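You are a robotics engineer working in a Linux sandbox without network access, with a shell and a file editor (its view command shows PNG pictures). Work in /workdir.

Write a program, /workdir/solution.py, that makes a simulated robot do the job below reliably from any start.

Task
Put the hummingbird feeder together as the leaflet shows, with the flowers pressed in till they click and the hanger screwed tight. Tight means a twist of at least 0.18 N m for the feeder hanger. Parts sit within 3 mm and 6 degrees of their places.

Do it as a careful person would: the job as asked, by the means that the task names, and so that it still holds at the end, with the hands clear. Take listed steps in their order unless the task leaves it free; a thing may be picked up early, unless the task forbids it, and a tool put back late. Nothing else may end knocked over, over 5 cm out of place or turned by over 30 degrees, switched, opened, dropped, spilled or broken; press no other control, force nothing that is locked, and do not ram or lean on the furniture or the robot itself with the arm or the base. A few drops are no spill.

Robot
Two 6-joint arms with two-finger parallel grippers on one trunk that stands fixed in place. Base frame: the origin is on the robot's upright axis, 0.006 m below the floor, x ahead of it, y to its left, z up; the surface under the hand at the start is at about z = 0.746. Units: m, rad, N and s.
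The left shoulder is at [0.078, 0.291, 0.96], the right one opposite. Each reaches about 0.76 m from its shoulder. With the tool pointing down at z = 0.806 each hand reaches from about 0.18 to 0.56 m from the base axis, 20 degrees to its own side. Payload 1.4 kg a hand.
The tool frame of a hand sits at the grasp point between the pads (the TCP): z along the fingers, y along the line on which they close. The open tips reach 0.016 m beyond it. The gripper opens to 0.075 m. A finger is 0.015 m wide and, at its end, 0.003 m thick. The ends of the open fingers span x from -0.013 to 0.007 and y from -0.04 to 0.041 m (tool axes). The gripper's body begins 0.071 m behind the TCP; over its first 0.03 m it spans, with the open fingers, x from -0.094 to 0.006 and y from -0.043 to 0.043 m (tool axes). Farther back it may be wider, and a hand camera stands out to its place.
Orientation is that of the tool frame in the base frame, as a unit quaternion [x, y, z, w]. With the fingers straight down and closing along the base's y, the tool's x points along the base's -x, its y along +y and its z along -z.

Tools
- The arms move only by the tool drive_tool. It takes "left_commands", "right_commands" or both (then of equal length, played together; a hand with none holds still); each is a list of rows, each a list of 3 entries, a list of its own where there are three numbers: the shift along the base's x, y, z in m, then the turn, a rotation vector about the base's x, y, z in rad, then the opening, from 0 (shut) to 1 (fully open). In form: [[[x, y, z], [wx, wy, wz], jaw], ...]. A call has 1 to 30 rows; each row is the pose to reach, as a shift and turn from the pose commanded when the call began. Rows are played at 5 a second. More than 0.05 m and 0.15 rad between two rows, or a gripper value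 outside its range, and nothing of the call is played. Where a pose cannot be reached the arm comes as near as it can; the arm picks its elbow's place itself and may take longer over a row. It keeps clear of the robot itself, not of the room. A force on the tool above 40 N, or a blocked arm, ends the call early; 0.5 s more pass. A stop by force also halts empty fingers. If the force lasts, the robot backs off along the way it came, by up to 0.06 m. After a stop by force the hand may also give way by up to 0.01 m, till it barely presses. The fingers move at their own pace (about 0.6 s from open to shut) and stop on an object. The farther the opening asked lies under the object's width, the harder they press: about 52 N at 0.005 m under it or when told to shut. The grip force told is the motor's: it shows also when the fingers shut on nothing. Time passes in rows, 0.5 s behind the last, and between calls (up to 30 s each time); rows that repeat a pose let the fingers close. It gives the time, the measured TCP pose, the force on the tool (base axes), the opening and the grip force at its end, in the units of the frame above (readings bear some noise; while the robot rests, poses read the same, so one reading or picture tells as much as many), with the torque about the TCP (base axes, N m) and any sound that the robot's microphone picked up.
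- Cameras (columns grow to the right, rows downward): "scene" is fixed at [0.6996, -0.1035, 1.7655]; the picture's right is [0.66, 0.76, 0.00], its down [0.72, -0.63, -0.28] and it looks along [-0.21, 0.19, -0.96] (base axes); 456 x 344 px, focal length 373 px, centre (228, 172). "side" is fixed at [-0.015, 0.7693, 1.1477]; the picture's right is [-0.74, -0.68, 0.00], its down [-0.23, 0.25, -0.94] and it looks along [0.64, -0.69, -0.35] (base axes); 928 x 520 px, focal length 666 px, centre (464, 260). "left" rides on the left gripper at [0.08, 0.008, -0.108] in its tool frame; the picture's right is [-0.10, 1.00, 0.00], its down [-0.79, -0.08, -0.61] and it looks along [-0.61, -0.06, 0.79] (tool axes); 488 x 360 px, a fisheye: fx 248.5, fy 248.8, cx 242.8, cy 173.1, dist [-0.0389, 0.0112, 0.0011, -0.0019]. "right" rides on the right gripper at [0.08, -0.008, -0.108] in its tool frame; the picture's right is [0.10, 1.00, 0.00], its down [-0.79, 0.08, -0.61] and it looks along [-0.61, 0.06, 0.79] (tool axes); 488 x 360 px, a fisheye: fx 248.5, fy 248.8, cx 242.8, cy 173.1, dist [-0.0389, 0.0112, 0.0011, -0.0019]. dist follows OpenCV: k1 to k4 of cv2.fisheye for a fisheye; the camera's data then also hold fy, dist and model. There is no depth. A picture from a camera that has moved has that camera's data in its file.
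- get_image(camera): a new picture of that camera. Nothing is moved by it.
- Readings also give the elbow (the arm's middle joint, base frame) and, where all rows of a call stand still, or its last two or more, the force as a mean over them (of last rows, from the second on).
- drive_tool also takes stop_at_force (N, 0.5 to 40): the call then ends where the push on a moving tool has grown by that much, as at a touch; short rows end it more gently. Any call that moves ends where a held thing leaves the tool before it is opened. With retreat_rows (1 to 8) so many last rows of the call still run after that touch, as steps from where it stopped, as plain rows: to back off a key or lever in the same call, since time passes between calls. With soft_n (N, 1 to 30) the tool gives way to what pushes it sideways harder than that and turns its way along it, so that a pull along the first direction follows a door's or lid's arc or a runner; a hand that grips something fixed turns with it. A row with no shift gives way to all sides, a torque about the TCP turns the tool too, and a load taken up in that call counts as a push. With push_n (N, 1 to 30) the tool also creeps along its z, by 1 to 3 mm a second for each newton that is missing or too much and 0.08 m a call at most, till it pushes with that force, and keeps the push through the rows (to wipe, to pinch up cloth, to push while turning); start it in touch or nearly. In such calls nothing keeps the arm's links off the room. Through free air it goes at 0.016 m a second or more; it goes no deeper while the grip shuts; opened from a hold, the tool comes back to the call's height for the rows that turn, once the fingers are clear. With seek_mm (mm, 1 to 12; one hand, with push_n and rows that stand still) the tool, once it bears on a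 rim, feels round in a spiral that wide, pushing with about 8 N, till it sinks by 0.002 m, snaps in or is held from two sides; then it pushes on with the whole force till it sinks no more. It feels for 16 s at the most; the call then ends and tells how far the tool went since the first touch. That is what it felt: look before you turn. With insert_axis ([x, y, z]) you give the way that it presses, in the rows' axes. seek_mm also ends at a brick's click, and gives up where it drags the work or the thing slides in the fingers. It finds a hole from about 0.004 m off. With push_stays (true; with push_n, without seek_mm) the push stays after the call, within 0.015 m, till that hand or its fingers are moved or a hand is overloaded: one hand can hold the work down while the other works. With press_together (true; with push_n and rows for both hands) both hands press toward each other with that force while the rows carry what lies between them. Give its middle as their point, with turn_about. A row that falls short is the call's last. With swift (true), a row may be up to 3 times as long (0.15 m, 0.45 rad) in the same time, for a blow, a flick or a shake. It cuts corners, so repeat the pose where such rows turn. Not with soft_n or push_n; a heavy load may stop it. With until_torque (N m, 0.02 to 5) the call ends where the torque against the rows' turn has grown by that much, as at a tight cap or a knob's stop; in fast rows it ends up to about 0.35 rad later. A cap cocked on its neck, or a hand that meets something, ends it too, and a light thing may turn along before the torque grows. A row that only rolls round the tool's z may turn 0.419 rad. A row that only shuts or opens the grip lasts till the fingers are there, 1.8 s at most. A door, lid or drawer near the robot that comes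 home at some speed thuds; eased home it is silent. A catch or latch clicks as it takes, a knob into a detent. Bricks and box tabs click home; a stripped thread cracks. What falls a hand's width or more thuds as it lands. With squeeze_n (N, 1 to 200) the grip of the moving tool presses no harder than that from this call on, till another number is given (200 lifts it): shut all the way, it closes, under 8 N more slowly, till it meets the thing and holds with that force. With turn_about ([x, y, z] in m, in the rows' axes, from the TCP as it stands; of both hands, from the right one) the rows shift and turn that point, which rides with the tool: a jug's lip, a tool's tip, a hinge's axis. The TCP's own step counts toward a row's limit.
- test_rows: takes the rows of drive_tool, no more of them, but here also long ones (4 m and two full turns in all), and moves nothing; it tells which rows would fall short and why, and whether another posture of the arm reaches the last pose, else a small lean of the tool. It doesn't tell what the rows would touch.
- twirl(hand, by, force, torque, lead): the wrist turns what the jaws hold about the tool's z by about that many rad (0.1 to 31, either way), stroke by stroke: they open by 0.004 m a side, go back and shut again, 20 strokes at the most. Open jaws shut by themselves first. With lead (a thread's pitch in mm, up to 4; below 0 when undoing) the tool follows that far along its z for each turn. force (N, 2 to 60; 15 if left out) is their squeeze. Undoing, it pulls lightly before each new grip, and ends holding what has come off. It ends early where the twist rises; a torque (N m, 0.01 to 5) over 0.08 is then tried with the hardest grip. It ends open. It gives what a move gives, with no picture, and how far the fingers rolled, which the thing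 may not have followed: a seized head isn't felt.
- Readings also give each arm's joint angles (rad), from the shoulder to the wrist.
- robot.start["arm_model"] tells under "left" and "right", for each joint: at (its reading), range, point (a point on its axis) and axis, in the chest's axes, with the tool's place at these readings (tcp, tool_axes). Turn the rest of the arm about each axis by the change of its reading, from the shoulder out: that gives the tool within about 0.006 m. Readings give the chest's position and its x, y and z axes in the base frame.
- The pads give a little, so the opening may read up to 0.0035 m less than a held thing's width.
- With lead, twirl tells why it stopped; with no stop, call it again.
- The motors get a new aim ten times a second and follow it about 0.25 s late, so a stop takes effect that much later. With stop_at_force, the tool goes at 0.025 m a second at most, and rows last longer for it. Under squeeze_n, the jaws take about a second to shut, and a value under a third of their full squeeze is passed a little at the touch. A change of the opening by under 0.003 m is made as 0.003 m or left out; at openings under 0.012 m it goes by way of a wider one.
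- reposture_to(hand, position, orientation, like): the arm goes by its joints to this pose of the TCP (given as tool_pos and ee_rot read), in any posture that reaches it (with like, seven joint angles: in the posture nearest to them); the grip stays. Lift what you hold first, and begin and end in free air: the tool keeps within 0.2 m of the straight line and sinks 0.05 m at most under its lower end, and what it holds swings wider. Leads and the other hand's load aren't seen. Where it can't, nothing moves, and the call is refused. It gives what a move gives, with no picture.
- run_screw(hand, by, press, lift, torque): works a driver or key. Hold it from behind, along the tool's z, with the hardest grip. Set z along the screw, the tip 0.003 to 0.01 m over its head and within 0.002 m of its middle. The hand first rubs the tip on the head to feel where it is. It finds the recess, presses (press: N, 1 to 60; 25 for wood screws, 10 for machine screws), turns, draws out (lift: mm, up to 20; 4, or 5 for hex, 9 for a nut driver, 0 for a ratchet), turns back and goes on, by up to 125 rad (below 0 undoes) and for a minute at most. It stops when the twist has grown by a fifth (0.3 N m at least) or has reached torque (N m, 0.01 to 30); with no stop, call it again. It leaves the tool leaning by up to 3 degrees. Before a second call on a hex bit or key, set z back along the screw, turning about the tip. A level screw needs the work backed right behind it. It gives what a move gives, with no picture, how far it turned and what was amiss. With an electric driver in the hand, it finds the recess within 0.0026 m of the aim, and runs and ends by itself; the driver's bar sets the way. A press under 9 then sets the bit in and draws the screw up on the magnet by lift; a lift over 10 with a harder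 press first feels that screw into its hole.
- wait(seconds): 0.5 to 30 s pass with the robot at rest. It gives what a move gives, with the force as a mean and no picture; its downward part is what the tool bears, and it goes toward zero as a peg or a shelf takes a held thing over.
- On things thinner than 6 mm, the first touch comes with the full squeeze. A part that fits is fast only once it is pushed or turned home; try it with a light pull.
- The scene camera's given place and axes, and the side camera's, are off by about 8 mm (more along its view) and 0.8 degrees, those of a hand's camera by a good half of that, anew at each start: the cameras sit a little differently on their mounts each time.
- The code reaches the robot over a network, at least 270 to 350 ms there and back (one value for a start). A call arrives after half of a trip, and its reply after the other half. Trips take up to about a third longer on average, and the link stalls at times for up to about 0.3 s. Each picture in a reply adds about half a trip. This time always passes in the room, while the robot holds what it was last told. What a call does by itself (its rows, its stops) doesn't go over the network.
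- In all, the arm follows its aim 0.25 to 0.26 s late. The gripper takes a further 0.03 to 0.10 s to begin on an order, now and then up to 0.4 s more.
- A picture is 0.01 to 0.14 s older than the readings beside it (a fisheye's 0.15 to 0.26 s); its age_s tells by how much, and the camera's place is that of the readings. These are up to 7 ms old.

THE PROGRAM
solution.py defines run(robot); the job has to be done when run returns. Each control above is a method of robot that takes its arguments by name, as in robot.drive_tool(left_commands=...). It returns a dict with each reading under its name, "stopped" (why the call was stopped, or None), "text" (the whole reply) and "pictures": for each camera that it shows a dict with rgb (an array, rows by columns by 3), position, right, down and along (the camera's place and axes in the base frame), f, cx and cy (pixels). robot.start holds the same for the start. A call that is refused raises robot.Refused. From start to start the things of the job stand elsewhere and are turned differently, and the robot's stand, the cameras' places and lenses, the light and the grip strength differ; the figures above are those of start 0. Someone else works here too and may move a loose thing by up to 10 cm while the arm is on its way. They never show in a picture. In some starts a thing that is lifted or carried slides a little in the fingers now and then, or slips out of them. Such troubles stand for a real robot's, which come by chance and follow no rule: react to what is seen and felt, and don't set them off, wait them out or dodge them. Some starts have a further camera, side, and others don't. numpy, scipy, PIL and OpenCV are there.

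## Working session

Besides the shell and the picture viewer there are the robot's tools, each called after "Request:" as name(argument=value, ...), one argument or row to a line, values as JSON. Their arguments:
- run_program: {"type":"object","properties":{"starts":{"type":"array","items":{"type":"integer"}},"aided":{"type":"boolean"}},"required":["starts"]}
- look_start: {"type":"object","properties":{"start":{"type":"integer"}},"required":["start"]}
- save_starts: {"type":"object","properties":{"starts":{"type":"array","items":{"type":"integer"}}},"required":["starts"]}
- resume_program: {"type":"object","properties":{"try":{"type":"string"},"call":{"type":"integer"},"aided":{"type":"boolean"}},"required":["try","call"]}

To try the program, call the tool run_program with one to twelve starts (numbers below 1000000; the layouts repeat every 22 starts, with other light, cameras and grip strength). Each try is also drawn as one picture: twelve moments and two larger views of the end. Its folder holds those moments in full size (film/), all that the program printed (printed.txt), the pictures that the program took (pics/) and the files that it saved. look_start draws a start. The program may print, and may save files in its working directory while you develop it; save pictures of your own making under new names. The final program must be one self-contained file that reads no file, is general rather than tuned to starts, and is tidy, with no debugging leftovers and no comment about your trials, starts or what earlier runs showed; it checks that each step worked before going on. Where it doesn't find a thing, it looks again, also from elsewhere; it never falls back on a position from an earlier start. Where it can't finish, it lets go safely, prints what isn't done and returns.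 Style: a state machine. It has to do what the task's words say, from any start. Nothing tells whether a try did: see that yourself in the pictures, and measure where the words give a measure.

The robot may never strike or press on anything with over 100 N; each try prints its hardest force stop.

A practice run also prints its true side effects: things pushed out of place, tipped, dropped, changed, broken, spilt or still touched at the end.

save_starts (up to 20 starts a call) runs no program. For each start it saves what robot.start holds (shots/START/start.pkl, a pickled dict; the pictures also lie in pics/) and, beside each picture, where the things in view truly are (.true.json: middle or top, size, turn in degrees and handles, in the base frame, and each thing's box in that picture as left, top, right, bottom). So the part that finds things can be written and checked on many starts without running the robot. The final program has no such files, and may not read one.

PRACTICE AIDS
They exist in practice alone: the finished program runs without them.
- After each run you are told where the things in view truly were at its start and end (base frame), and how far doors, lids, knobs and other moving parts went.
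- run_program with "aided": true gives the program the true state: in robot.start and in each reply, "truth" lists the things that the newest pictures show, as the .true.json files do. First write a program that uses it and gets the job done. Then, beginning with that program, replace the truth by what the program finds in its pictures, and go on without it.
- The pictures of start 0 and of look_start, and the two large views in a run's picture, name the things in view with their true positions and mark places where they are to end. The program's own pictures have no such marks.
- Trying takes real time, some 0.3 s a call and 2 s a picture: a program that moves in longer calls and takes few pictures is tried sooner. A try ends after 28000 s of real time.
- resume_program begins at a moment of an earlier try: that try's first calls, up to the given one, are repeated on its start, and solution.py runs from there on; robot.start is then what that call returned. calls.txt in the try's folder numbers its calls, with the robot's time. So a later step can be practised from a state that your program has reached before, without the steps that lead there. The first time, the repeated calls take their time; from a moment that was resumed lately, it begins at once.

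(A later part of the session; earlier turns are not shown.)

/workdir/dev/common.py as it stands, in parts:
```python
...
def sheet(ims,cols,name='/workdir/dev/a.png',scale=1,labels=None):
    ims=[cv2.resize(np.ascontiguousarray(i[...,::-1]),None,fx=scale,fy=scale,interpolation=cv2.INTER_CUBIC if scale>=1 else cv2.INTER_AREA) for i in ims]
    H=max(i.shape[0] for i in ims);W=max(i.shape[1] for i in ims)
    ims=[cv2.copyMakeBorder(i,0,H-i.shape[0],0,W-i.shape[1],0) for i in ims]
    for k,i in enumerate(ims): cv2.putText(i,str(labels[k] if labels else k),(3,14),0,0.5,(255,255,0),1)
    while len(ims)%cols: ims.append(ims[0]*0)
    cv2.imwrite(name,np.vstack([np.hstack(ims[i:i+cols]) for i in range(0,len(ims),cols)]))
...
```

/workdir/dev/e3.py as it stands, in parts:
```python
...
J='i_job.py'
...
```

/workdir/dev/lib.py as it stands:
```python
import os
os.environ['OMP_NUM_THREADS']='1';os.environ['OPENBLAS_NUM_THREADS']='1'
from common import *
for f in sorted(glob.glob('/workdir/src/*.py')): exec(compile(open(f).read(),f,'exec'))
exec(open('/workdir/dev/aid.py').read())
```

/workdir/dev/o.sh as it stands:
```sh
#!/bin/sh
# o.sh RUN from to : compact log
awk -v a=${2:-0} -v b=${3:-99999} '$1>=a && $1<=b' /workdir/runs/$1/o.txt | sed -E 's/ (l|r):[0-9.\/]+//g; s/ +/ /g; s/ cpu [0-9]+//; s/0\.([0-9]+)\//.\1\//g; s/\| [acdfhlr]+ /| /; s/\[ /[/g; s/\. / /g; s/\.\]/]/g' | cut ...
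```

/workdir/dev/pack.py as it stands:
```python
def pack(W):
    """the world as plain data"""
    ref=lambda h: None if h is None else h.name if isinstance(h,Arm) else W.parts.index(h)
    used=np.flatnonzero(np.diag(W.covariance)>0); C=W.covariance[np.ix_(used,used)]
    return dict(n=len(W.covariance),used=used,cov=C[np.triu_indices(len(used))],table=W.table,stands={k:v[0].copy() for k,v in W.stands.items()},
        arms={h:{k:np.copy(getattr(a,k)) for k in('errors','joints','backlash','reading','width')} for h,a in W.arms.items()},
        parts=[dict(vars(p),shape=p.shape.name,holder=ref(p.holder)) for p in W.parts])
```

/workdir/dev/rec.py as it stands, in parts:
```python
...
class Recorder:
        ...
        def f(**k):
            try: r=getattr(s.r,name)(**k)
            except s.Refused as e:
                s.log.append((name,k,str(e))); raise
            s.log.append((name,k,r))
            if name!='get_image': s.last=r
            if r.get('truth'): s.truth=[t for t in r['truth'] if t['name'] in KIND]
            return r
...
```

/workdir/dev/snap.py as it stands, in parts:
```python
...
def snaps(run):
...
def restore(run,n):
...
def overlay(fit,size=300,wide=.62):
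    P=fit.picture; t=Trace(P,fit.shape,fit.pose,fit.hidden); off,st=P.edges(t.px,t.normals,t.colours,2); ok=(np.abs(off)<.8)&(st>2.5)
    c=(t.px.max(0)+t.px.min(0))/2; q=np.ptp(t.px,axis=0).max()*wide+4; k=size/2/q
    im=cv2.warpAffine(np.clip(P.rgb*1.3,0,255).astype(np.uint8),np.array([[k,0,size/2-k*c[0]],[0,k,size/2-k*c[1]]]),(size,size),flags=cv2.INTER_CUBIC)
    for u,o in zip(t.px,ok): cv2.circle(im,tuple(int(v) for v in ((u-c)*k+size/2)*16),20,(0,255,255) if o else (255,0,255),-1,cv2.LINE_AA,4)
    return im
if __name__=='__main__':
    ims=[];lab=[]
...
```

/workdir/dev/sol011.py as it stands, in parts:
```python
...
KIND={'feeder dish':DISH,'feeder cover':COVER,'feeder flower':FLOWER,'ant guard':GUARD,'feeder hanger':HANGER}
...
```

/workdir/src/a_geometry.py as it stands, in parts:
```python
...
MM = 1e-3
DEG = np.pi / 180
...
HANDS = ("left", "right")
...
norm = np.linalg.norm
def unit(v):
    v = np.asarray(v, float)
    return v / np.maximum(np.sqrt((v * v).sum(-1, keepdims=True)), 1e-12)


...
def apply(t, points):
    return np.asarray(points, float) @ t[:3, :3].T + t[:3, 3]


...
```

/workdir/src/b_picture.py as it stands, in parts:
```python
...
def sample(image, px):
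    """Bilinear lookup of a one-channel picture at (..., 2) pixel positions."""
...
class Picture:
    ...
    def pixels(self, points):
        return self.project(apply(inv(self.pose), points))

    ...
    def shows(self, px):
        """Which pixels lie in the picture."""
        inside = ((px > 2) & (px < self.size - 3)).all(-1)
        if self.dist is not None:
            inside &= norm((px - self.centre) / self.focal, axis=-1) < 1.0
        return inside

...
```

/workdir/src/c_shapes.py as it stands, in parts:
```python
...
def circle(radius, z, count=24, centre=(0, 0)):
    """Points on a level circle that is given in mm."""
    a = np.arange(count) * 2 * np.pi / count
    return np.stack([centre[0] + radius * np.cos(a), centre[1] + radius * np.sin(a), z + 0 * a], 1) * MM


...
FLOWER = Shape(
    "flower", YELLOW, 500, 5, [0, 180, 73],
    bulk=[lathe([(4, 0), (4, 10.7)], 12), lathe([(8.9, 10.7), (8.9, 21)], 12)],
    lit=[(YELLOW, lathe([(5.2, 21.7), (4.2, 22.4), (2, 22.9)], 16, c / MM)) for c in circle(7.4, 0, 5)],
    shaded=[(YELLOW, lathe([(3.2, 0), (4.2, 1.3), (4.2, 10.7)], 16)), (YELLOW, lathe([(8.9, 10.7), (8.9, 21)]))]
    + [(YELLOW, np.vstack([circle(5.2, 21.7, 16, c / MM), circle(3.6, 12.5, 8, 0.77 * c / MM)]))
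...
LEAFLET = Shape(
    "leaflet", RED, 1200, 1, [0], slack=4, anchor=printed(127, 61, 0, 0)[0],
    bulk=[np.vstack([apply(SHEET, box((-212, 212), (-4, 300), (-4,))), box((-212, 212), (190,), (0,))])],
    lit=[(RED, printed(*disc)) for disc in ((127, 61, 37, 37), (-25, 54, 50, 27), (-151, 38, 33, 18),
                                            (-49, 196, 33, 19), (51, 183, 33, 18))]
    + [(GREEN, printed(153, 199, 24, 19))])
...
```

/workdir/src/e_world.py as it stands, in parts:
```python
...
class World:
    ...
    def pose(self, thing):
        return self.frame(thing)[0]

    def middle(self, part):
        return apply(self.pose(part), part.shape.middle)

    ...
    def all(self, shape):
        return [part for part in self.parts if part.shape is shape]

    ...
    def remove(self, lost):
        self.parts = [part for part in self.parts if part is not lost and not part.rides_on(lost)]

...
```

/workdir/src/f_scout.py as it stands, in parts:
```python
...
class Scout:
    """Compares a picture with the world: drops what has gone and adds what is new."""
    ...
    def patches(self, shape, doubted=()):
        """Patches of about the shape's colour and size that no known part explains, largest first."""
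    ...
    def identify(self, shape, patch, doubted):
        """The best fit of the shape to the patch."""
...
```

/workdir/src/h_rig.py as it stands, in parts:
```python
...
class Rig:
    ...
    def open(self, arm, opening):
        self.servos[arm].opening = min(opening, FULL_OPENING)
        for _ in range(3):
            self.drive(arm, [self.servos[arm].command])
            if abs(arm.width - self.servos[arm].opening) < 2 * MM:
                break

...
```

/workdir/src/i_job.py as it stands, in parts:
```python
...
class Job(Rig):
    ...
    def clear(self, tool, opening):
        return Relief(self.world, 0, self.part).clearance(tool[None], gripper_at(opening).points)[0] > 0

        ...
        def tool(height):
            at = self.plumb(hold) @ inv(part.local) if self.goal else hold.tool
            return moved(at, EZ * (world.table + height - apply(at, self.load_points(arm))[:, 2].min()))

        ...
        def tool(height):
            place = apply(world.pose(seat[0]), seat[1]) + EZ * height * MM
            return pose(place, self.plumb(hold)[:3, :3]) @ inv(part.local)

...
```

Request:
run_program(
  starts=[4,9,15,16,19,20,5,13],
  aided=true,
)

```text
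start 4: the program ran to its end; ended at 1126 s after 580 calls; force stops 0; side effects: none; picture: runs/019_start4/film.png
truly, at the start (base frame, m): feeder dish middle [0.503, 0.139, 0.781], turned 176.0 degrees; feeder cover middle [0.398, 0.366, 0.756], turned 119.0 degrees; ant guard middle [0.538, -0.024, 0.748], turned -143.0 degrees; feeder flower middle [0.484, -0.281, 0.752], turned 119.0 degrees; feeder flower middle [0.529, -0.145, 0.752], turned 102.0 degrees; feeder flower middle [0.647, -0.262, 0.752], turned 119.0 degrees; feeder flower middle [0.726, -0.092, 0.752], turned -6.0 degrees; feeder flower middle [0.34, -0.072, 0.752], turned -45.0 degrees; feeder hanger middle [0.419, -0.05, 0.75], turned -31.0 degrees
truly, at the end (base frame, m): feeder dish middle [0.372, -0.141, 0.781], turned 125.0 degrees; feeder cover middle [0.372, -0.141, 0.779], turned 36.0 degrees; ant guard middle [0.372, -0.141, 0.802], turned -131.0 degrees; feeder flower middle [0.358, -0.184, 0.775], turned 129.0 degrees; feeder flower middle [0.409, -0.115, 0.775], turned 138.0 degrees; feeder flower middle [0.358, -0.098, 0.775], turned -111.0 degrees; feeder flower middle [0.327, -0.141, 0.775], turned 37.0 degrees; feeder flower middle [0.408, -0.168, 0.775], turned -49.0 degrees; feeder hanger middle [0.372, -0.141, 0.847], turned 70.0 degrees
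approach: no way to take up the flower
grasp: the flower is not between the fingers
check: not seen in place: flower
verify: the flower is not in its place
approach: no way to take up the flower
press: the flower has not clicked
Not done: no click was heard from 1 of the flowers

start 9: the program ran to its end; ended at 1000 s after 507 calls; force stops 0; side effects: none; picture: runs/019_start9/film.png
truly, at the start (base frame, m): feeder dish middle [0.622, 0.173, 0.772], turned 0.0 degrees; feeder cover middle [0.582, 0.402, 0.747], turned 53.0 degrees; ant guard middle [0.605, -0.02, 0.739], turned 171.0 degrees; feeder flower middle [0.396, -0.163, 0.743], turned 60.0 degrees; feeder flower middle [0.347, 0.022, 0.743], turned 68.0 degrees; feeder flower middle [0.56, -0.233, 0.743], turned -164.0 degrees; feeder flower middle [0.524, -0.253, 0.743], turned -22.0 degrees; feeder flower middle [0.322, -0.299, 0.743], turned 172.0 degrees; feeder hanger middle [0.407, 0.164, 0.741], turned 19.0 degrees
truly, at the end (base frame, m): feeder dish middle [0.368, 0.341, 0.772], turned 12.0 degrees; feeder cover middle [0.369, 0.341, 0.77], turned 31.0 degrees; ant guard middle [0.369, 0.341, 0.793], turned -164.0 degrees; feeder flower middle [0.324, 0.345, 0.766], turned 134.0 degrees; feeder flower middle [0.403, 0.311, 0.766], turned 96.0 degrees; feeder flower middle [0.351, 0.299, 0.766], turned -47.0 degrees; feeder flower middle [0.359, 0.385, 0.766], turned 54.0 degrees; feeder flower middle [0.408, 0.364, 0.766], turned -86.0 degrees; feeder hanger middle [0.368, 0.341, 0.838], turned 158.0 degrees
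The feeder is put together.

start 15: the program ran to its end; ended at 1004 s after 514 calls; force stops 0; side effects: none; picture: runs/019_start15/film.png
truly, at the start (base frame, m): feeder dish middle [0.419, 0.133, 0.772], turned 15.0 degrees; feeder cover middle [0.55, 0.345, 0.747], turned 14.0 degrees; ant guard middle [0.688, -0.037, 0.74], turned 162.0 degrees; feeder flower middle [0.382, -0.221, 0.743], turned -13.0 degrees; feeder flower middle [0.618, 0.095, 0.743], turned 92.0 degrees; feeder flower middle [0.575, 0.04, 0.743], turned -37.0 degrees; feeder flower middle [0.361, -0.077, 0.743], turned -150.0 degrees; feeder flower middle [0.545, -0.22, 0.743], turned -132.0 degrees; feeder hanger middle [0.342, -0.274, 0.741], turned -119.0 degrees
truly, at the end (base frame, m): feeder dish middle [0.397, 0.142, 0.772], turned -25.0 degrees; feeder cover middle [0.397, 0.142, 0.77], turned -62.0 degrees; ant guard middle [0.398, 0.143, 0.794], turned 148.0 degrees; feeder flower middle [0.357, 0.162, 0.766], turned -24.0 degrees; feeder flower middle [0.442, 0.15, 0.766], turned 92.0 degrees; feeder flower middle [0.404, 0.187, 0.766], turned -68.0 degrees; feeder flower middle [0.418, 0.102, 0.766], turned -177.0 degrees; feeder flower middle [0.366, 0.11, 0.766], turned -56.0 degrees; feeder hanger middle [0.397, 0.142, 0.838], turned -53.0 degrees
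approach: the flower is not where it was
The feeder is put together.

start 16: the program ran to its end; ended at 1118 s after 577 calls; force stops 0; side effects: none; picture: runs/019_start16/film.png
truly, at the start (base frame, m): feeder dish middle [0.487, 0.082, 0.775], turned 23.0 degrees; feeder cover middle [0.515, 0.315, 0.75], turned 15.0 degrees; ant guard middle [0.581, -0.082, 0.743], turned 104.0 degrees; feeder flower middle [0.377, -0.167, 0.746], turned 53.0 degrees; feeder flower middle [0.459, -0.239, 0.743], turned -67.0 degrees; feeder flower middle [0.313, -0.227, 0.746], turned 6.0 degrees; feeder flower middle [0.68, -0.274, 0.746], turned 143.0 degrees; feeder flower middle [0.649, -0.06, 0.746], turned -1.0 degrees; feeder hanger middle [0.566, -0.24, 0.744], turned 31.0 degrees
truly, at the end (base frame, m): feeder dish middle [0.326, 0.021, 0.775], turned -20.0 degrees; feeder cover middle [0.325, 0.021, 0.773], turned -63.0 degrees; ant guard middle [0.326, 0.021, 0.796], turned 110.0 degrees; feeder flower middle [0.346, -0.019, 0.769], turned 16.0 degrees; feeder flower middle [0.285, 0.042, 0.769], turned 37.0 degrees; feeder flower middle [0.293, -0.01, 0.769], turned -20.0 degrees; feeder flower middle [0.332, 0.066, 0.769], turned 131.0 degrees; feeder flower middle [0.37, 0.028, 0.769], turned 6.0 degrees; feeder hanger middle [0.326, 0.021, 0.841], turned -112.0 degrees
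check: not seen in place: flower, flower
verify: the flower is not in its place
press: the flower has not clicked
Not done: no click was heard from 1 of the flowers

start 19: the program ran to its end; ended at 1592 s after 978 calls; force stops 0; side effects: none; picture: runs/019_start19/film.png
truly, at the start (base frame, m): feeder dish middle [0.603, -0.033, 0.778], turned -104.0 degrees; feeder cover middle [0.5, 0.343, 0.753], turned -65.0 degrees; ant guard middle [0.383, -0.265, 0.745], turned 103.0 degrees; feeder flower middle [0.574, 0.163, 0.749], turned -14.0 degrees; feeder flower middle [0.567, 0.209, 0.749], turned -1.0 degrees; feeder flower middle [0.271, -0.124, 0.749], turned 162.0 degrees; feeder flower middle [0.369, -0.141, 0.749], turned 112.0 degrees; feeder flower middle [0.395, 0.181, 0.749], turned 174.0 degrees; feeder hanger middle [0.607, -0.263, 0.747], turned 26.0 degrees
truly, at the end (base frame, m): feeder dish middle [0.305, 0.051, 0.778], turned -125.0 degrees; feeder cover middle [0.305, 0.051, 0.776], turned -162.0 degrees; ant guard middle [0.304, 0.051, 0.799], turned 113.0 degrees; feeder flower middle [0.347, 0.037, 0.772], turned -51.0 degrees; feeder flower middle [0.331, 0.087, 0.772], turned -98.0 degrees; feeder flower middle [0.305, 0.006, 0.772], turned 125.0 degrees; feeder flower middle [0.278, 0.087, 0.772], turned -138.0 degrees; feeder flower middle [0.262, 0.037, 0.772], turned 63.0 degrees; feeder hanger middle [0.305, 0.051, 0.844], turned 146.0 degrees
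approach: the flower is not where it was
check: not seen in place: flower, flower, flower, flower, flower
verify: the flower is not in its place
verify: the flower is not in its place
approach: the flower is not where it was
approach: the flower is not where it was
verify: the flower is not in its place
verify: the flower is not in its place
verify: the flower is not in its place
verify: the flower is not in its place
verify: the flower is not in its place
verify: the flower is not in its place
verify: the flower is not in its place
verify: the flower is not in its place
verify: the flower is not in its place
verify: the flower is not in its place
verify: the flower is not in its place
search: no clear way for the left arm
recover: no clear way for the left arm
verify: no clear way for the left arm
recover: no clear way for the left arm
recover: no clear way for the left arm
recover: no clear way for the left arm
recover: no clear way for the left arm
recover: no clear way for the left arm
give_up: no clear way for the left arm
Not done: flower

start 20: the program ran to its end; ended at 484 s after 316 calls; force stops 0; side effects: none; picture: runs/019_start20/film.png
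truly, at the start (base frame, m): feeder dish middle [0.417, 0.178, 0.78], turned 2.0 degrees; feeder cover middle [0.656, 0.352, 0.755], turned -119.0 degrees; ant guard middle [0.567, 0.186, 0.748], turned -101.0 degrees; feeder flower middle [0.588, 0.048, 0.751], turned 155.0 degrees; feeder flower middle [0.424, -0.055, 0.751], turned 122.0 degrees; feeder flower middle [0.375, 0.03, 0.751], turned -137.0 degrees; feeder flower middle [0.725, 0.02, 0.751], turned 61.0 degrees; feeder flower middle [0.492, -0.039, 0.751], turned -17.0 degrees; feeder hanger middle [0.425, -0.18, 0.749], turned -120.0 degrees
truly, at the end (base frame, m): feeder dish middle [0.411, 0.259, 0.78], turned 2.0 degrees; feeder cover middle [0.411, 0.26, 0.778], turned -124.0 degrees; ant guard middle [0.567, 0.186, 0.748], turned -101.0 degrees; feeder flower middle [0.386, 0.222, 0.775], turned -159.0 degrees; feeder flower middle [0.454, 0.275, 0.775], turned 165.0 degrees; feeder flower middle [0.439, 0.224, 0.775], turned -107.0 degrees; feeder flower middle [0.725, 0.02, 0.751], turned 61.0 degrees; feeder flower middle [0.368, 0.272, 0.775], turned 13.0 degrees; feeder hanger middle [0.425, -0.18, 0.749], turned -120.0 degrees
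approach: no way to take up the flower
approach: no way to take up the flower
approach: no way to take up the flower
approach: no way to take up the flower
approach: no way to take up the flower
approach: no way to take up the flower
approach: no way to take up the flower
approach: no way to take up the flower
approach: no way to take up the flower
approach: no way to take up the flower
approach: no way to take up the flower
approach: no way to take up the flower
approach: no way to take up the flower
approach: no way to take up the flower
approach: no way to take up the flower
approach: no way to take up the flower
approach: no way to take up the flower
approach: no way to take up the flower
approach: no way to take up the flower
approach: no way to take up the flower
approach: no way to take up the flower
approach: no way to take up the flower
approach: no way to take up the flower
approach: no way to take up the flower
approach: no way to take up the flower
Not done: flower, ant guard, hanger

start 5: the program ran to its end; ended at 845 s after 445 calls; force stops 0; side effects: none; picture: runs/019_start5/film.png
truly, at the start (base frame, m): feeder dish middle [0.54, 0.209, 0.778], turned 91.0 degrees; feeder cover middle [0.536, 0.422, 0.753], turned 70.0 degrees; ant guard middle [0.51, -0.017, 0.746], turned -32.0 degrees; feeder flower middle [0.291, 0.061, 0.749], turned -15.0 degrees; feeder flower middle [0.515, 0.057, 0.749], turned -159.0 degrees; feeder flower middle [0.471, -0.207, 0.749], turned 160.0 degrees; feeder flower middle [0.361, 0.158, 0.749], turned 158.0 degrees; feeder flower middle [0.372, -0.144, 0.749], turned 105.0 degrees; feeder hanger middle [0.378, -0.253, 0.747], turned -38.0 degrees
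truly, at the end (base frame, m): feeder dish middle [0.365, 0.294, 0.778], turned 71.0 degrees; feeder cover middle [0.365, 0.293, 0.776], turned 18.0 degrees; ant guard middle [0.365, 0.293, 0.8], turned -38.0 degrees; feeder flower middle [0.408, 0.308, 0.772], turned 23.0 degrees; feeder flower middle [0.339, 0.257, 0.772], turned 134.0 degrees; feeder flower middle [0.365, 0.338, 0.772], turned -146.0 degrees; feeder flower middle [0.392, 0.257, 0.772], turned 159.0 degrees; feeder flower middle [0.322, 0.307, 0.772], turned 129.0 degrees; feeder hanger middle [0.365, 0.294, 0.844], turned 32.0 degrees
set_down: stopped in row 5 (right hand): the held thing left the tool; the commanded pose is now the measured one
The feeder is put together.

start 13: the program ran to its end; ended at 1082 s after 567 calls; force stops 0; side effects: none; picture: runs/019_start13/film.png
truly, at the start (base frame, m): feeder dish middle [0.574, 0.073, 0.778], turned 76.0 degrees; feeder cover middle [0.542, 0.38, 0.753], turned 9.0 degrees; ant guard middle [0.647, -0.104, 0.746], turned 154.0 degrees; feeder flower middle [0.382, -0.315, 0.749], turned -26.0 degrees; feeder flower middle [0.541, -0.231, 0.749], turned -59.0 degrees; feeder flower middle [0.29, -0.068, 0.749], turned -152.0 degrees; feeder flower middle [0.403, 0.021, 0.749], turned 157.0 degrees; feeder flower middle [0.293, 0.052, 0.749], turned 147.0 degrees; feeder hanger middle [0.296, -0.307, 0.747], turned 18.0 degrees
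truly, at the end (base frame, m): feeder dish middle [0.477, 0.291, 0.778], turned 73.0 degrees; feeder cover middle [0.477, 0.291, 0.776], turned -37.0 degrees; ant guard middle [0.477, 0.29, 0.8], turned -163.0 degrees; feeder flower middle [0.463, 0.248, 0.772], turned 34.0 degrees; feeder flower middle [0.432, 0.291, 0.774], turned 125.0 degrees; feeder flower middle [0.513, 0.264, 0.772], turned -107.0 degrees; feeder flower middle [0.463, 0.334, 0.772], turned 157.0 degrees; feeder flower middle [0.514, 0.317, 0.772], turned -168.0 degrees; feeder hanger middle [0.477, 0.291, 0.844], turned -89.0 degrees
check: not seen in place: flower, flower, flower, flower, flower
verify: the flower is not in its place
verify: the flower is not in its place
verify: the flower is not in its place
set_down: the place to set down is taken
set_down: the place to set down is taken
sinstance(h,Arm) else W.parts.index(h)
                                                                          ~~~~~~~~~~~~~^^^
ValueError: <<run_path>.Part object at 0x7fbc0aa12990> is not in list
```

```bash
cd /workdir/dev && for s in 4 16 19 13; do echo "--- $s"; n=$(grep -m1 "== SCREW" ../runs/019_start$s/o.txt | cut -d' ' -f1); m=$(grep -m1 "== CHECK" ../runs/019_start$s/o.txt | cut -d' ' -f1); ./o.sh 019_start$s $n $((m+12)) | grep -vE "push|shut|SCREW"; done
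```

```text
--- 4
369 look d88 c97 a90! H72 f92 f81 f88 f88 | [306 74 849] t1 e[5 -2 0] T0
372 look l78 d92 c93 r77 a72 H37! f94 f94 f92 f81 f61 | [305 74 849] t1 e[4 -2 0] T0
383 look d89 c95 r79 a74 H71 f93 f90 f89 | [304 73 849] t0 e[3 -4 -0] T0
394 look d89 c94 r79 a80 H65 f94 f89 f89 | [304 72 849] t1 e[2 -4 1] T0
408 look d86 c95 r77 a81! H67 f90 f90 f90 f73 | [299 76 848] t1 e[4 -3 -0] T0
422 look d89 c94 r77 a74! H68 f91 f89 f90 | [299 77 847] t1 e[4 -2 0] T0
437 look d89 c95 r85 a85 H61 f91 f88 f84 f77 | [297 76 847] t1 e[2 -4 0] T0
446 == CHOOSE hanger t 860
446 == CHECK hanger t 860
448 adopt? flower 0.78 [277 124 784] 0
448 adopt? flower 0.81 [323 106 795] 148
448 adopt? flower 0.82 [247 84 788] 126
448 scout left l68 d89 c90 r56 a91 H76 f19! f19! f14! f15! f84 f80 f81 | miss [296 78 847] t1 e[4 -2 0] T0
450 scout left l74 d75 c93 r62 a84 H79 f81 f75 f76 f79 f35! f74 | miss [296 77 848] t0 e[4 -3 1] T0
452 scout left d82 c90 r69 a92 H69 f0! f60 f77 | miss [296 77 848] t0 e[4 -3 1] T0
452 !! SETBACK check not seen in place: flower
452 == RECOVER hanger t 883
456 scout left l78 d89 c97 r57 a89 H70 f55 f75 f86 f68 f76 | miss [296 77 848] t0 e[4 -3 1] T0
456 == SEARCH hanger t 889
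456 known f[281 120 776] t1 e[3 -3 1] T0; f[282 121 777] t2 e[4 -2 2] T0; f[331 101 785] t148 e[3 -6 10] T0; f[249 80 783] t127 e[2 1 8] T0
456 == CHOOSE hanger t 889
457 scout scene l78 r86 d94 c98 a89 | miss [296 77 848] t0 e[4 -3 1] T0
457 == VERIFY flower t 889
458 look l79 d88 c95 r56 a90 h72 f0! f71 f83 f63 f77 | [281 120 776] t1 e[3 -3 1] T0
--- 16
430 look l95 d87 c96 r86 a82 H70 f91 f87 f88 f69 | [326 21 842] t0 e[1 -3 -2] T0
443 look l94 d87 c98 r88 a87 H67 f92 f85 f82 f71 | [326 20 841] t1 e[1 -4 -2] T0
455 look l95 d88 c96 r85 a85 H70 f93 f91 f82 f64 | [326 20 841] t0 e[1 -3 -2] T0
469 look l94 d86 c97 r88 a84 H63 f93 f89 f81 f71 | [326 20 840] t0 e[2 -3 -2] T0
483 look l95 d87 c96 r87 a86 H64 f92 f86 f82 f84 | [327 18 840] t1 e[2 -3 -2] T0
497 look l96 d86 c97 r89 a82 H66 f93 f87 f83 f73 | [327 18 840] t0 e[2 -3 -1] T0
506 == CHOOSE hanger t 974
506 == CHECK hanger t 974
508 scout left l73 d77 c89 r67 a87 H79 f41! f27! f0! f39! f69 | miss [328 19 840] t0 e[2 -2 -1] T0
510 scout left l62 d70 c87 r77 a91 H80 f46! f53 f53 f46! | miss [328 18 839] t0 e[2 -3 -2] T0
512 scout left d72 c89 r84 a95 H80 f42! f64 f41! f46! | miss [328 18 840] t0 e[2 -3 -1] T0
512 !! SETBACK check not seen in place: flower, flower
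512 == RECOVER hanger t 988
516 scout left l90 d77 c94 r76 a91 H76 f48! f50 f61 f58 | miss [328 19 840] t0 e[2 -2 -1] T0
516 == SEARCH hanger t 995
516 known f[288 41 768] t1 e[3 -1 -1] T0; f[347 -21 768] t1 e[2 -2 -1] T0
516 == CHOOSE hanger t 995
517 scout scene l79 r89 d90 | miss [328 19 840] t0 e[2 -2 -1] T0
517 == VERIFY flower t 995
518 look l92 d74 c92 r74 a91 h77 f47! F51 f60 f56 | [288 41 768] t1 e[3 -1 -1] T0
518 == CHOOSE flower t 995
--- 19
404 look d86 c97 a91 H68 f92 f92 f80 | [298 57 849] t1 e[-6 4 2] T0
417 look d87 c95 a92 H70 f93 f90 f85 | [298 58 849] t1 e[-6 5 3] T0
429 look d87 c97 a89 H72 f91 f90 f79 | [298 55 849] t1 e[-5 4 3] T0
443 look d87 c98 a93 H68 f91 f94 f89 f85 | [300 55 848] t1 e[-6 5 3] T0
461 look d88 c96 a92 H70 f83 f88 f90 | [299 55 848] t1 e[-6 5 3] T0
475 look d87 c97 a93 H72 f88 f92 f83 | [299 52 848] t1 e[-5 3 4] T0
486 == CHOOSE hanger t 914
486 == CHECK hanger t 914
489 adopt? flower 0.83 [269 99 786] 0
489 adopt? flower 0.75 [319 100 786] 0
489 scout left l68 d88 r68 c89 a94 H87 f21! f14! f25! f16! f88 f76 | miss [299 56 847] t0 e[-6 5 3] T0
492 scout left l70 d96 | miss [299 56 847] t0 e[-6 5 3] T0
495 scout left l70 d84 r68 c83 a84 H75 f53 f54 f13! | miss [299 56 848] t1 e[-6 5 4] T0
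495 !! SETBACK check not seen in place: flower, flower, flower, flower, flower
495 == RECOVER hanger t 934
--- 13
369 look l80 d67 c94 a89 H69 f18! f13! f20! f14! | [328 173 846] t0 e[9 0 -1] T0
384 look l79 d68 c95 a88 H68 f19! f12! f21! f17! | [328 173 845] t0 e[9 -0 -1] T0
395 look l82 d67 c95 a89 H73 f18! f24! f16! f16! | [329 171 845] t0 e[9 -1 -1] T0
409 look l80 d66 c95 a88 H70 f18! f26! f19! | [329 171 844] t0 e[10 0 -1] T0
423 look l81 d66 c94 a87 H74 f22! f26! f18! f0! | [327 171 844] t0 e[9 1 -1] T0
437 look l81 d67 c95 a87 H70 f19! f24! f30! f38! | [327 169 843] t0 e[10 0 -1] T0
446 == CHOOSE hanger t 847
446 == CHECK hanger t 847
448 adopt? flower 0.77 [286 200 780] 0
448 scout left d86 c93 a90 H82 f22! f21! f33! f24! f36! f87 | miss [326 168 843] t1 e[9 1 -1] T0
450 adopt? flower 0.84 [281 142 780] 0
450 scout left l86 d82 c85 r90 a89 H82 f20! f30! f90 f17! f16! f86 | miss [326 168 844] t1 e[9 1 -0] T0
452 adopt? flower 0.83 [341 215 781] 0
452 scout left l79 d87 c96 r60 a90 H87 f0! f84 f0! f22! f78 f96 | miss [326 168 844] t0 e[9 1 -0] T0
452 !! SETBACK check not seen in place: flower, flower, flower, flower, flower
452 == RECOVER hanger t 861
456 scout left l67 d88 c97 r74 a94 H76 f89 f96 f8! f4! f83 f5! f15! | miss [326 168 844] t0 e[9 1 0] T0
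456 == SEARCH hanger t 867
456 known f[333 213 773] t0 e[-2 4 1] T0; f[286 188 772] t0 e[3 -9 0] T0; f[370 176 772] t0 e[8 12 0] T0; f[347 129 772] t1 e[20 5 0] T0; f[294 136 773] t1 e[16 -8 1] T0; f[292 198 772] t2 e
456 == CHOOSE hanger t 867
457 scout scene l78 d91 r61 c91 a91 | miss [326 168 844] t0 e[9 1 0] T0
457 == VERIFY flower t 867
458 look l69 d86 c97 r74 a94 h75 f89 F3! f7! f95 f84 f5! f0! | [286 188 772] t0 e[3 -9 0] T0
```

```bash
cd /workdir/dev && ./o.sh 019_start13 270 369 | grep -E "look|scout|adopt|remov" | cut -c1-120; echo; ./o.sh 019_start13 545 570 | grep -v push | head -40; echo ---4;  grep -n -B12 -A3 -m1 "no way" ../runs/019_start4/o.txt | cut -c1-200; echo ---20; grep -B3 -A10 -m2 "no way" ../runs/019_start20/o.txt | cut -c1-200
```

```text
271 look d78 c92 r87 F72 f81 f82 | [288 178 785] t0 e[9 1 -2] T1
278 look d82 c82 r84 F81 f82 f84 | [289 180 771] t1 e[10 1 -3] T0
286 look d81 c81 F91 f87 f83 f85 f84 a52 | [289 180 771] t1 e[10 1 -1] T0
287 scout scene l79 d91 r79 c97 a82 | miss [289 180 771] t1 e[10 1 -1] T0
290 scout right l74 A86 | miss [659 -103 745] t0 e[12 1 -1] T0
292 look l87 A81 | [659 -103 745] t0 e[12 1 -1] T0
296 look l88 A93 | [659 -103 745] t0 e[12 1 -1] T0
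300 look l78 A80 | [659 -103 772] t0 e[12 2 0] T0
302 scout right l80 d73 c78 A76 f92 f90 f87 f77 f77 | miss [333 181 847] t1 e[10 1 -1] T0
304 look l82 d73 c81 A77 f89 f84 f86 f73 f78 | [332 180 829] t0 e[9 1 -0] T1
306 look l80 d71 c79 A79 f89 f90 f85 f71 f80 | [333 179 828] t0 e[9 1 -0] T1
316 look l81 d74 c85 A82 f89 f89 f82 f83 | [333 179 799] t0 e[9 1 -1] T0
317 scout scene l80 d90 r75 c89 A73 | miss [334 179 798] t0 e[10 1 -2] T0
319 scout right r76 H76 | miss [308 -308 746] t103 e[12 -1 -1] T102
321 look r78 H75 | [308 -308 746] t103 e[12 -1 -1] T102
323 look r80 H73 | [308 -308 746] t102 e[12 -1 -1] T102
327 look r76 H76 | [308 -308 774] t100 e[11 -1 -2] T102
329 scout right l69 d78 c79 H51 a83 | miss [290 -25 806] t18 e[10 1 -1] T17
334 scout right l68 d75 c71 H73 a38! f48 f48! f58 f46! f35! | miss [288 -32 773] t0 e[10 2 -1] T0
335 scout scene l79 d90 r76 c90 a77 | miss [288 -32 773] t0 e[10 2 -1] T0
338 scout left H77 | miss [288 -32 773] t0 e[10 2 -1] T0
340 look H77 | [288 -33 773] t0 e[10 1 -1] T0
342 look H77 | [288 -33 773] t0 e[10 1 -1] T0
346 look H60 | [288 -34 800] t0 e[10 1 -1] T0
348 scout left l79 d92 c96 a77 H53 f86 f90 f79 f89 | miss [332 177 878] t0 e[9 0 -1] T1
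350 look l81 d90 c96 a81 H56 f94 f92 f88 | [334 179 858] t1 e[9 1 -2] T1
353 look l79 d91 c95 a85 H57 f92 f93 f85 | [333 179 856] t0 e[9 0 -1] T1
369 look l80 d67 c94 a89 H69 f18! f13! f20! f14! | [328 173 846] t0 e[9 0 -1] T0

546 look l87 d75 c84 a80 h48! F86 f86 | [447 292 773] t1 e[9 1 1] T0
548 look l88 d72 c83 a85 h41! F81 f85 | [447 292 773] t1 e[9 1 1] T0
550 shut [22.0] 49.7
552 look l92 d7! c8! F70 h12! f12! f14! | [436 293 795] t10 e[9 1 1] T13
552 == CARRY flower t 1058
552 goal l [446 293 782] y0 p30 t-0 r0 g20 c0.5 INSERT
552 == INSERT flower t 1058
554 adopt? dish 0.58 [490 292 778] 0
554 scout left l84 d70 F50 h20! | miss cf [451 294 813] t3 e[9 2 -0] T6
556 look l84 d65 F70 h36! | [446 291 788] t1 e[9 1 -0] T3
559 look l87 d67 F73 h30! | [443 291 786] t1 e[9 1 0] T4
566 == VERIFY flower t 1081
567 !! CRASH Traceback (most recent call last):
567 Traceback (most recent call last):
---4
144-168 push 0 dev [-0.0 0.1 0.5] F [-0 0 0] M -0.03
145-169 push 0 dev [-0.4 0.1 0.7] F [-0 0 1] M 0.0
146-171 == VERIFY flower cpu 43 t 322
147-172 look d85 l74 c90 f92 f87 F89 | [330 112 776] t1 e[4 -3 -0] T0
148-172 == PRESS flower cpu 44 t 322
149-175 push 0 dev [-0.0 0.5 1.9] F [-0 -0 2] M -0.01
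150-176 push 7 dev [-0.5 -0.5 -1.2] F [-1 0 8] M 0.0 snap
151-177 push 0 dev [1.3 -0.7 1.1] F [-1 -1 1] M 0.0 snap
152-180 look l73 d91 c88 f95 f92 F91 | [329 112 775] t1 e[3 -3 -0] T0
153-180 == CHOOSE flower cpu 44 t 336
154-181 scout scene l79 r87 d93 a94 | miss  [330 112 775] t1 e[4 -3 -0] T0
155-181 == APPROACH flower cpu 44 t 336
156:181 !! SETBACK approach no way to take up the flower
157-181 pick flower None
158-181 == RECOVER flower cpu 45 t 336
159-182 push 0 dev [-1.0 -0.7 0.7] F [-0 -0 -0] M -0.01
---20
193 == CHOOSE flower cpu 41 t 334
194 scout scene l78 r86 d86 | miss  [384 224 772] t1 e[-2 2 -3] T0
194 == APPROACH flower cpu 42 t 334
194 !! SETBACK approach no way to take up the flower
194 pick flower None
194 == RECOVER flower cpu 42 t 334
195 push 0 dev [-0.1 1.0 0.3] F [-0 -0 -0] M -0.01
198 scout left l85 r84 F72 | miss  [733 16 746] t73 e[8 -4 -5] T0
198 == SEARCH flower cpu 42 t 342
198 known a[566 187 746] t0 e[-1 1 -2] T0; h[421 -182 746] t103 e[-4 -2 -3] T102; f[733 16 746] t73 e[8 -4 -5] T0
198 == CHOOSE flower cpu 42 t 342
199 scout scene l78 r88 d98 | miss  [733 16 746] t73 e[8 -4 -5] T0
199 == APPROACH flower cpu 42 t 342
199 !! SETBACK approach no way to take up the flower
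199 pick flower None
199 == RECOVER flower cpu 43 t 342
200 push 0 dev [-0.3 -0.2 0.4] F [-1 0 0] M 0.01
203 scout left l86 r86 F69 | miss  [733 16 746] t73 e[8 -4 -5] T0
203 == SEARCH flower cpu 43 t 348
203 known a[566 187 746] t0 e[-1 1 -2] T0; h[421 -182 746] t103 e[-4 -2 -3] T102; f[733 16 746] t73 e[8 -4 -5] T0
203 == CHOOSE flower cpu 43 t 348
204 scout scene l79 r87 d96 | miss  [733 16 746] t73 e[8 -4 -5] T0
204 == APPROACH flower cpu 43 t 348
204 !! SETBACK approach no way to take up the flower
```

```bash
cd /workdir/dev && cat > hyp.py <<'E'
"""hyp.py RUN n x y ... : fits of all rest hypotheses of a flower near x,y"""
from snap import *
ims=[];lab=[]
for a in sys.argv[1:]:
    run,n,x,y=a.split(','); J,P=restore(run,int(n)); W=J.world; xy=np.array([float(x),float(y)])*MM
    for p in W.all(FLOWER):
        if norm(W.middle(p)[:2]-xy)<.025: W.remove(p)
    S=Scout(W,P); pa=min(S.patches(FLOWER),key=lambda p:norm(p.place[:2]-xy))
    rests=FLOWER.rests
    for t in rests:
        FLOWER.rests=[t]; W.fallen.clear(); f=S.identify(FLOWER,pa,[]); ims.append(overlay(f,240,.8)); lab.append(f'{n} t{t/DEG:.0f} {f.support:.2f} n{len(f.trace)}')
    FLOWER.rests=rests
    s=P.pose[:3,3]-pa.place; print(a,'dist',norm(s).round(3),'elev',np.arcsin(unit(s)[2])//DEG)
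sheet(ims,6,labels=lab)
E
python3 hyp.py 019_start20,198,728,20 019_start20,203,728,20 018_start12,30,665,368 018_start12,72,204,378 018_start12,145,204,378 018_start12,113,344,467; sed -n '/^def flower/,/^def /p' ../src/c_shapes.py; grep -n "FLOWER" ../src/c_shapes.py
```

```text
019_start20,198,728,20 dist 0.267 elev 25.0
019_start20,203,728,20 dist 0.268 elev 24.0
018_start12,30,665,368 dist 0.239 elev 31.0
018_start12,72,204,378 dist 0.241 elev 78.0
018_start12,145,204,378 dist 0.188 elev 86.0
018_start12,113,344,467 dist 0.164 elev 60.0
174:FLOWER = Shape(
211:COUNTS = {LEAFLET: 1, RACK: 1, COVER: 1, DISH: 1, GUARD: 1, HANGER: 1, FLOWER: 5}
213:SEATS = {COVER: 23 * MM, FLOWER: -10.7 * MM, GUARD: 54 * MM, HANGER: 70 * MM}
```

View /workdir/dev/a.png

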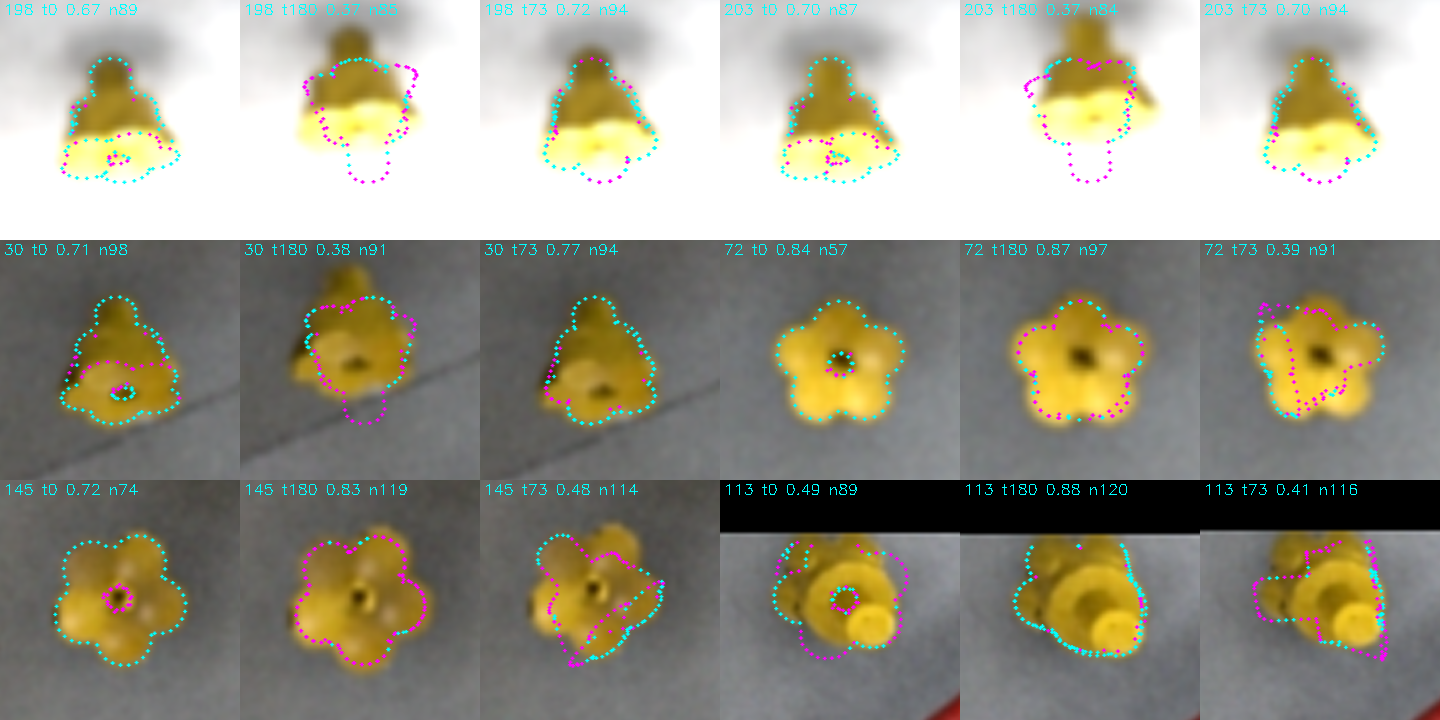

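```bash
cd /workdir/dev && nproc && sed -n 165,190p ../src/c_shapes.py && sed -n 1,106p ../src/b_picture.py && grep -n "class Hull" -A40 ../src/c_shapes.py
```

```text
2
    lit=[(YELLOW, lathe([(2.6, 68), (2.6, 79.3), (1.7, 80.5)], 12))]
    + [(RED, bar(0.74 * end, end, 2.3)) for end in circle(PERCH_RADIUS, PERCH_Z, 4)],
    wires=[(RED, circle(PERCH_RADIUS, PERCH_Z), 2.6 * MM)],
    brim=lathe([(PERCH_RADIUS + 3, PERCH_Z), (PERCH_RADIUS, PERCH_Z + 3)], 48))
COVER = Shape(
    "cover", RED, 14000, 5, [0],
    bulk=[lathe([(62, 0), (68, 8), (68, 11), (55, 11), (42, 11), (28, 11)], 48), lathe([(15, 11), (15, 31)])],
    lit=[(RED, lathe([(67.9, 8.5), (68, 11)], 72)), (RED, lathe([(15, 11), (15, 31)]))],
    holes=[(RED, port + circle(4.7, 0, 16), 1) for port in PORTS] + [(RED, circle(5.7, 31, 16), 1)])
FLOWER = Shape(
    "flower", YELLOW, 500, 5, [0, 180, 73],
    bulk=[lathe([(4, 0), (4, 10.7)], 12), lathe([(8.9, 10.7), (8.9, 21)], 12)],
    lit=[(YELLOW, lathe([(5.2, 21.7), (4.2, 22.4), (2, 22.9)], 16, c / MM)) for c in circle(7.4, 0, 5)],
    shaded=[(YELLOW, lathe([(3.2, 0), (4.2, 1.3), (4.2, 10.7)], 16)), (YELLOW, lathe([(8.9, 10.7), (8.9, 21)]))]
    + [(YELLOW, np.vstack([circle(5.2, 21.7, 16, c / MM), circle(3.6, 12.5, 8, 0.77 * c / MM)]))
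       for c in circle(7.4, 0, 5)],
    holes=[(YELLOW, circle(2.2, 22, 10), 1)], brim=lathe([(12, 21), (12, 23)]))
GUARD = Shape(
    "ant guard", GREEN, 1700, 0, [0, 180, 90],
    bulk=[lathe([(24, 0), (24, 16), (12, 16)], 32)],
    lit=[(GREEN, lathe([(23.9, 0.3), (23.9, 15.7)], 40))],
    holes=[(BRIGHT, circle(21, 16, 40), 1), (DARK, circle(9.7, 16), 1), (BRIGHT, circle(5.7, 16), 1),
           (BRIGHT, circle(5.7, 0), -1)])
HANGER = Shape(
    "hanger", YELLOW, 1000, 2, [0, 102],
    bulk=[lathe([(14, 0), (14, 16.5)]), lathe([(2.7, 16.5), (2.7, 34), (2.7, 50)], 8)],
# ---------------------------------------------------------------------------
# Pictures
# ---------------------------------------------------------------------------
RED, YELLOW, GREEN, DARK, BRIGHT = range(5)


def sample(image, px):
    """Bilinear lookup of a one-channel picture at (..., 2) pixel positions."""
    h, w = image.shape
    u, v = np.clip(px[..., 0], 0, w - 1.001), np.clip(px[..., 1], 0, h - 1.001)
    i, j = v.astype(int), u.astype(int)
    a, b = v - i, u - j
    return ((1 - a) * ((1 - b) * image[i, j] + b * image[i, j + 1])
            + a * ((1 - b) * image[i + 1, j] + b * image[i + 1, j + 1]))


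def grown(mask, by):
    return cv2.dilate(mask, np.ones((2 * by + 1, 2 * by + 1), np.uint8))


class Picture:
    """A white-balanced picture with its lens model, colour scores and colour masks."""

    def __init__(self, name, data):
        self.name = name
        self.focal = np.array([data["f"], data.get("fy", data["f"])])
        self.centre = np.array([data["cx"], data["cy"]])
        self.dist = np.array(data["dist"]) if data.get("model") == "fisheye" else None
        axes = np.array([data["right"], data["down"], data["along"]]).T
        self.given = pose(data["position"], Rotation.from_matrix(axes).as_matrix())
        self.pose = self.given
        rgb = cv2.GaussianBlur(np.asarray(data["rgb"], np.float32), (0, 0), 0.6)
        self.size = np.array(rgb.shape[1::-1])
        self.rgb = rgb / self.cast(rgb)
        r, g, b = np.moveaxis(self.rgb, -1, 0)
        level, light = self.rgb.max(-1) + 12, 60 * np.log(self.rgb.mean(-1) + 60)
        self.score = [r - g, np.minimum(r, g) - b, g - r, -light, light]
        self.mask = [(r - g > 0.36 * level) & (g - b < 0.3 * (r - b)),
                     (r - b > 0.42 * level) & (g - b > 0.42 * (r - b)) & (r > 0.95 * g),
                     (g - r > 0.16 * level) & (g - b > 0.1 * level)]

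    @staticmethod
    def cast(rgb):
        """The colour of the nearly grey surfaces."""
        px = rgb[::4, ::4].reshape(-1, 3)
        px = px[(px.min(1) > 45) & (px.max(1) < 245)]
        px = px / px.mean(1, keepdims=True)
        cast = np.ones(3, np.float32)
        for spread in (0.25, 0.1, 0.05):
            near = px[np.abs(px - cast).max(1) < spread]
            if len(near) > 200:
                cast = np.median(near, 0)
        return cast

    def distort(self, angle):
        return angle * np.polyval(np.r_[self.dist[::-1], 1], angle**2)

    def project(self, points):
        """Pixels of points given in the camera's frame."""
        xy, z = points[..., :2], points[..., 2:]
        if self.dist is None:
            return xy / np.maximum(z, 1e-3) * self.focal + self.centre
        r = np.maximum(norm(xy, axis=-1, keepdims=True), 1e-12)
        return xy / r * self.distort(np.minimum(np.arctan2(r, z), 1.5)) * self.focal + self.centre

    def rays(self, px):
        """Unit directions of pixels, in the camera's frame."""
        xy = (np.asarray(px, float) - self.centre) / self.focal
        if self.dist is None:
            return unit(np.concatenate([xy, np.ones_like(xy[..., :1])], -1))
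        angle = r = norm(xy, axis=-1, keepdims=True)
        for _ in range(5):
            angle = angle + r - self.distort(angle)
        return np.concatenate([unit(xy) * np.sin(angle), np.cos(angle)], -1)

    def pixels(self, points):
        return self.project(apply(inv(self.pose), points))

    def on_level(self, px, z):
        """Where the pixels' rays meet the level plane at height z."""
        d = self.rays(px) @ self.pose[:3, :3].T
        return self.pose[:3, 3] + d * (z - self.pose[2, 3]) / np.minimum(d[..., 2:], -1e-3)

    def shows(self, px):
        """Which pixels lie in the picture."""
        inside = ((px > 2) & (px < self.size - 3)).all(-1)
        if self.dist is not None:
            inside &= norm((px - self.centre) / self.focal, axis=-1) < 1.0
        return inside

    def edges(self, px, normals, colours, reach):
        """Offset along each outward normal to where its colour falls off, and how steeply."""
        steps = np.arange(-reach - 1, reach + 1.01, 0.5)
        lines = px[:, None] + steps[:, None] * normals[:, None]
        profile = np.zeros(lines.shape[:2])
        for colour in np.unique(colours):
            profile[colours == colour] = sample(self.score[colour], lines[colours == colour])
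        fall, steps = profile[:, :-2] - profile[:, 2:], steps[1:-1]
        peaks = (fall[:, 1:-1] >= fall[:, :-2]) & (fall[:, 1:-1] >= fall[:, 2:])
        best = (fall[:, 1:-1] * peaks * (1 - 0.4 * (steps[1:-1] / reach)**2)).argmax(1)
        rows = np.arange(len(px))
        a, b, c = fall[rows, best], fall[rows, best + 1], fall[rows, best + 2]
        offset = steps[best + 1] + 0.25 * np.clip((c - a) / np.maximum(2 * b - a - c, 1e-6), -1, 1)
        return offset, b * peaks[rows, best]


41:class Hull:
42-    """A convex solid, for lines of sight and clearances."""
43-
44-    def __init__(self, corners):
45-        self.corners = corners
46-        self.planes = np.unique(ConvexHull(corners).equations.round(6), axis=0)
47-        self.centre = (corners.max(0) + corners.min(0)) / 2
48-        self.radius = norm(corners - self.centre, axis=1).max()
49-
50-    def heights(self, points):
51-        return points @ self.planes[:, :3].T + self.planes[:, 3]
52-
53-    def distance(self, points):
54-        return self.heights(points).max(-1)
55-
56-    def skin(self, spacing):
57-        """Its corners, and points on its edges about that far apart."""
58-        faces = self.corners[ConvexHull(self.corners).simplices]
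59-        points = np.linspace(faces, np.roll(faces, 1, 1), 16).reshape(-1, 3)
60-        return np.vstack([self.corners, points[np.unique(points // spacing, axis=0, return_index=True)[1]]])
61-
62-    def hides(self, eye, points, margin):
63-        """Which points lie behind the solid, grown by the margin, as seen from the eye."""
64-        to_centre, reach = self.centre - eye, self.radius + 2 * abs(margin)
65-        if to_centre @ to_centre - (unit(points - eye) @ to_centre).max(initial=0)**2 > reach**2:
66-            return np.zeros(len(points), bool)
67-        a, b = self.heights(eye) - margin, self.heights(points) - margin
68-        share = a / np.where(a == b, 1e-12, a - b)
69-        enter = np.where(a > 0, np.where(b > 0, 2, share), 0).max(-1)
70-        leave = np.where((a <= 0) & (b > 0), share, 1).min(-1)
71-        return enter < leave
72-
73-
74-class Shape:
75-    """A kind of thing: how it looks, what room it takes and how it can rest on the table.
76-
77-    colour, area (mm2) and anchor: the patch by which it is noticed, and that patch's middle.
78-    fold: how often its look repeats in a turn (0: round).  rests: tilts at which it can lie.
79-    lit and shaded: (colour, corners) of convex solids; from far above, the lit ones stand out
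80-    against the shaded ones.  wires: (colour, closed polygon, radius).  holes: (colour, rim,
81-    +1 in an upper face or -1 in a lower one).  bulk: corners of the solids that block the view.
```

```bash
cd /workdir/dev && cat > hyp2.py <<'E'
from snap import *
import glob,random
from multiprocessing import Pool
def throat(f):
    P=f.picture; g=P.rgb[...,1]
    c=P.pixels(apply(f.pose,np.vstack([circle(1.2,22,6),[[0,0,.022]]]))); ring=P.pixels(apply(f.pose,circle(6,22.5,10)))
    return sample(g,c).min()/np.sort(sample(g,ring))[2]
def job(run):
    out=[]; S,L=snaps(run); random.seed(1)
    for n in sorted(S):
        if L[n][1]['camera'] not in HANDS or n<20: continue
        J,P=restore(run,n); W=J.world; arm=W.arms[P.name]
        for t in J.truth:
            if KIND[t['name']] is not FLOWER: continue
            c=np.array(t['centre']); s=P.pose[:3,3]-c; el=np.arcsin(unit(s)[2])/DEG
            if c[2]>W.table+.018 or norm(s)>.33 or not P.shows(P.pixels(c)) or (arm.width<.028 and norm(arm.tool[:3,3]-c)<.04): continue
            if t['tilt']<10 and random.random()>(.5 if el>68 or el<33 else .08): continue
            J,P=restore(run,n); W=J.world
            for p in W.all(FLOWER):
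                if norm(W.middle(p)[:2]-c[:2])<.025: W.remove(p)
            W.parts=[p for p in W.parts if p.shape is not LEAFLET]
            Sc=Scout(W,P); pa=[p for p in Sc.patches(FLOWER) if norm(p.place[:2]-c[:2])<.025]
            if not pa: continue
            rests=FLOWER.rests; r=[]
            for k in rests:
                FLOWER.rests=[k]; W.fallen.clear(); f=Sc.identify(FLOWER,pa[0],[]); r.append((f.support,f.trace.share,f.pose[:3,2]@unit(s),throat(f),f.good))
            FLOWER.rests=rests; out.append((run,n,c,t['tilt'],norm(s),el,r))
    return out
if __name__=='__main__':
    runs=[os.path.basename(d) for d in sorted(glob.glob('../runs/01[89]_*'))]
    with Pool(2) as p: R=sum(p.map(job,runs,1),[])
    pickle.dump(R,open('hyp.pkl','wb')); print(len(R))
E
time OMP_NUM_THREADS=1 OPENBLAS_NUM_THREADS=1 timeout 570 python3 hyp2.py
```

```text
300
real	3m2.162s
user	5m33.575s
sys	0m2.990s
```

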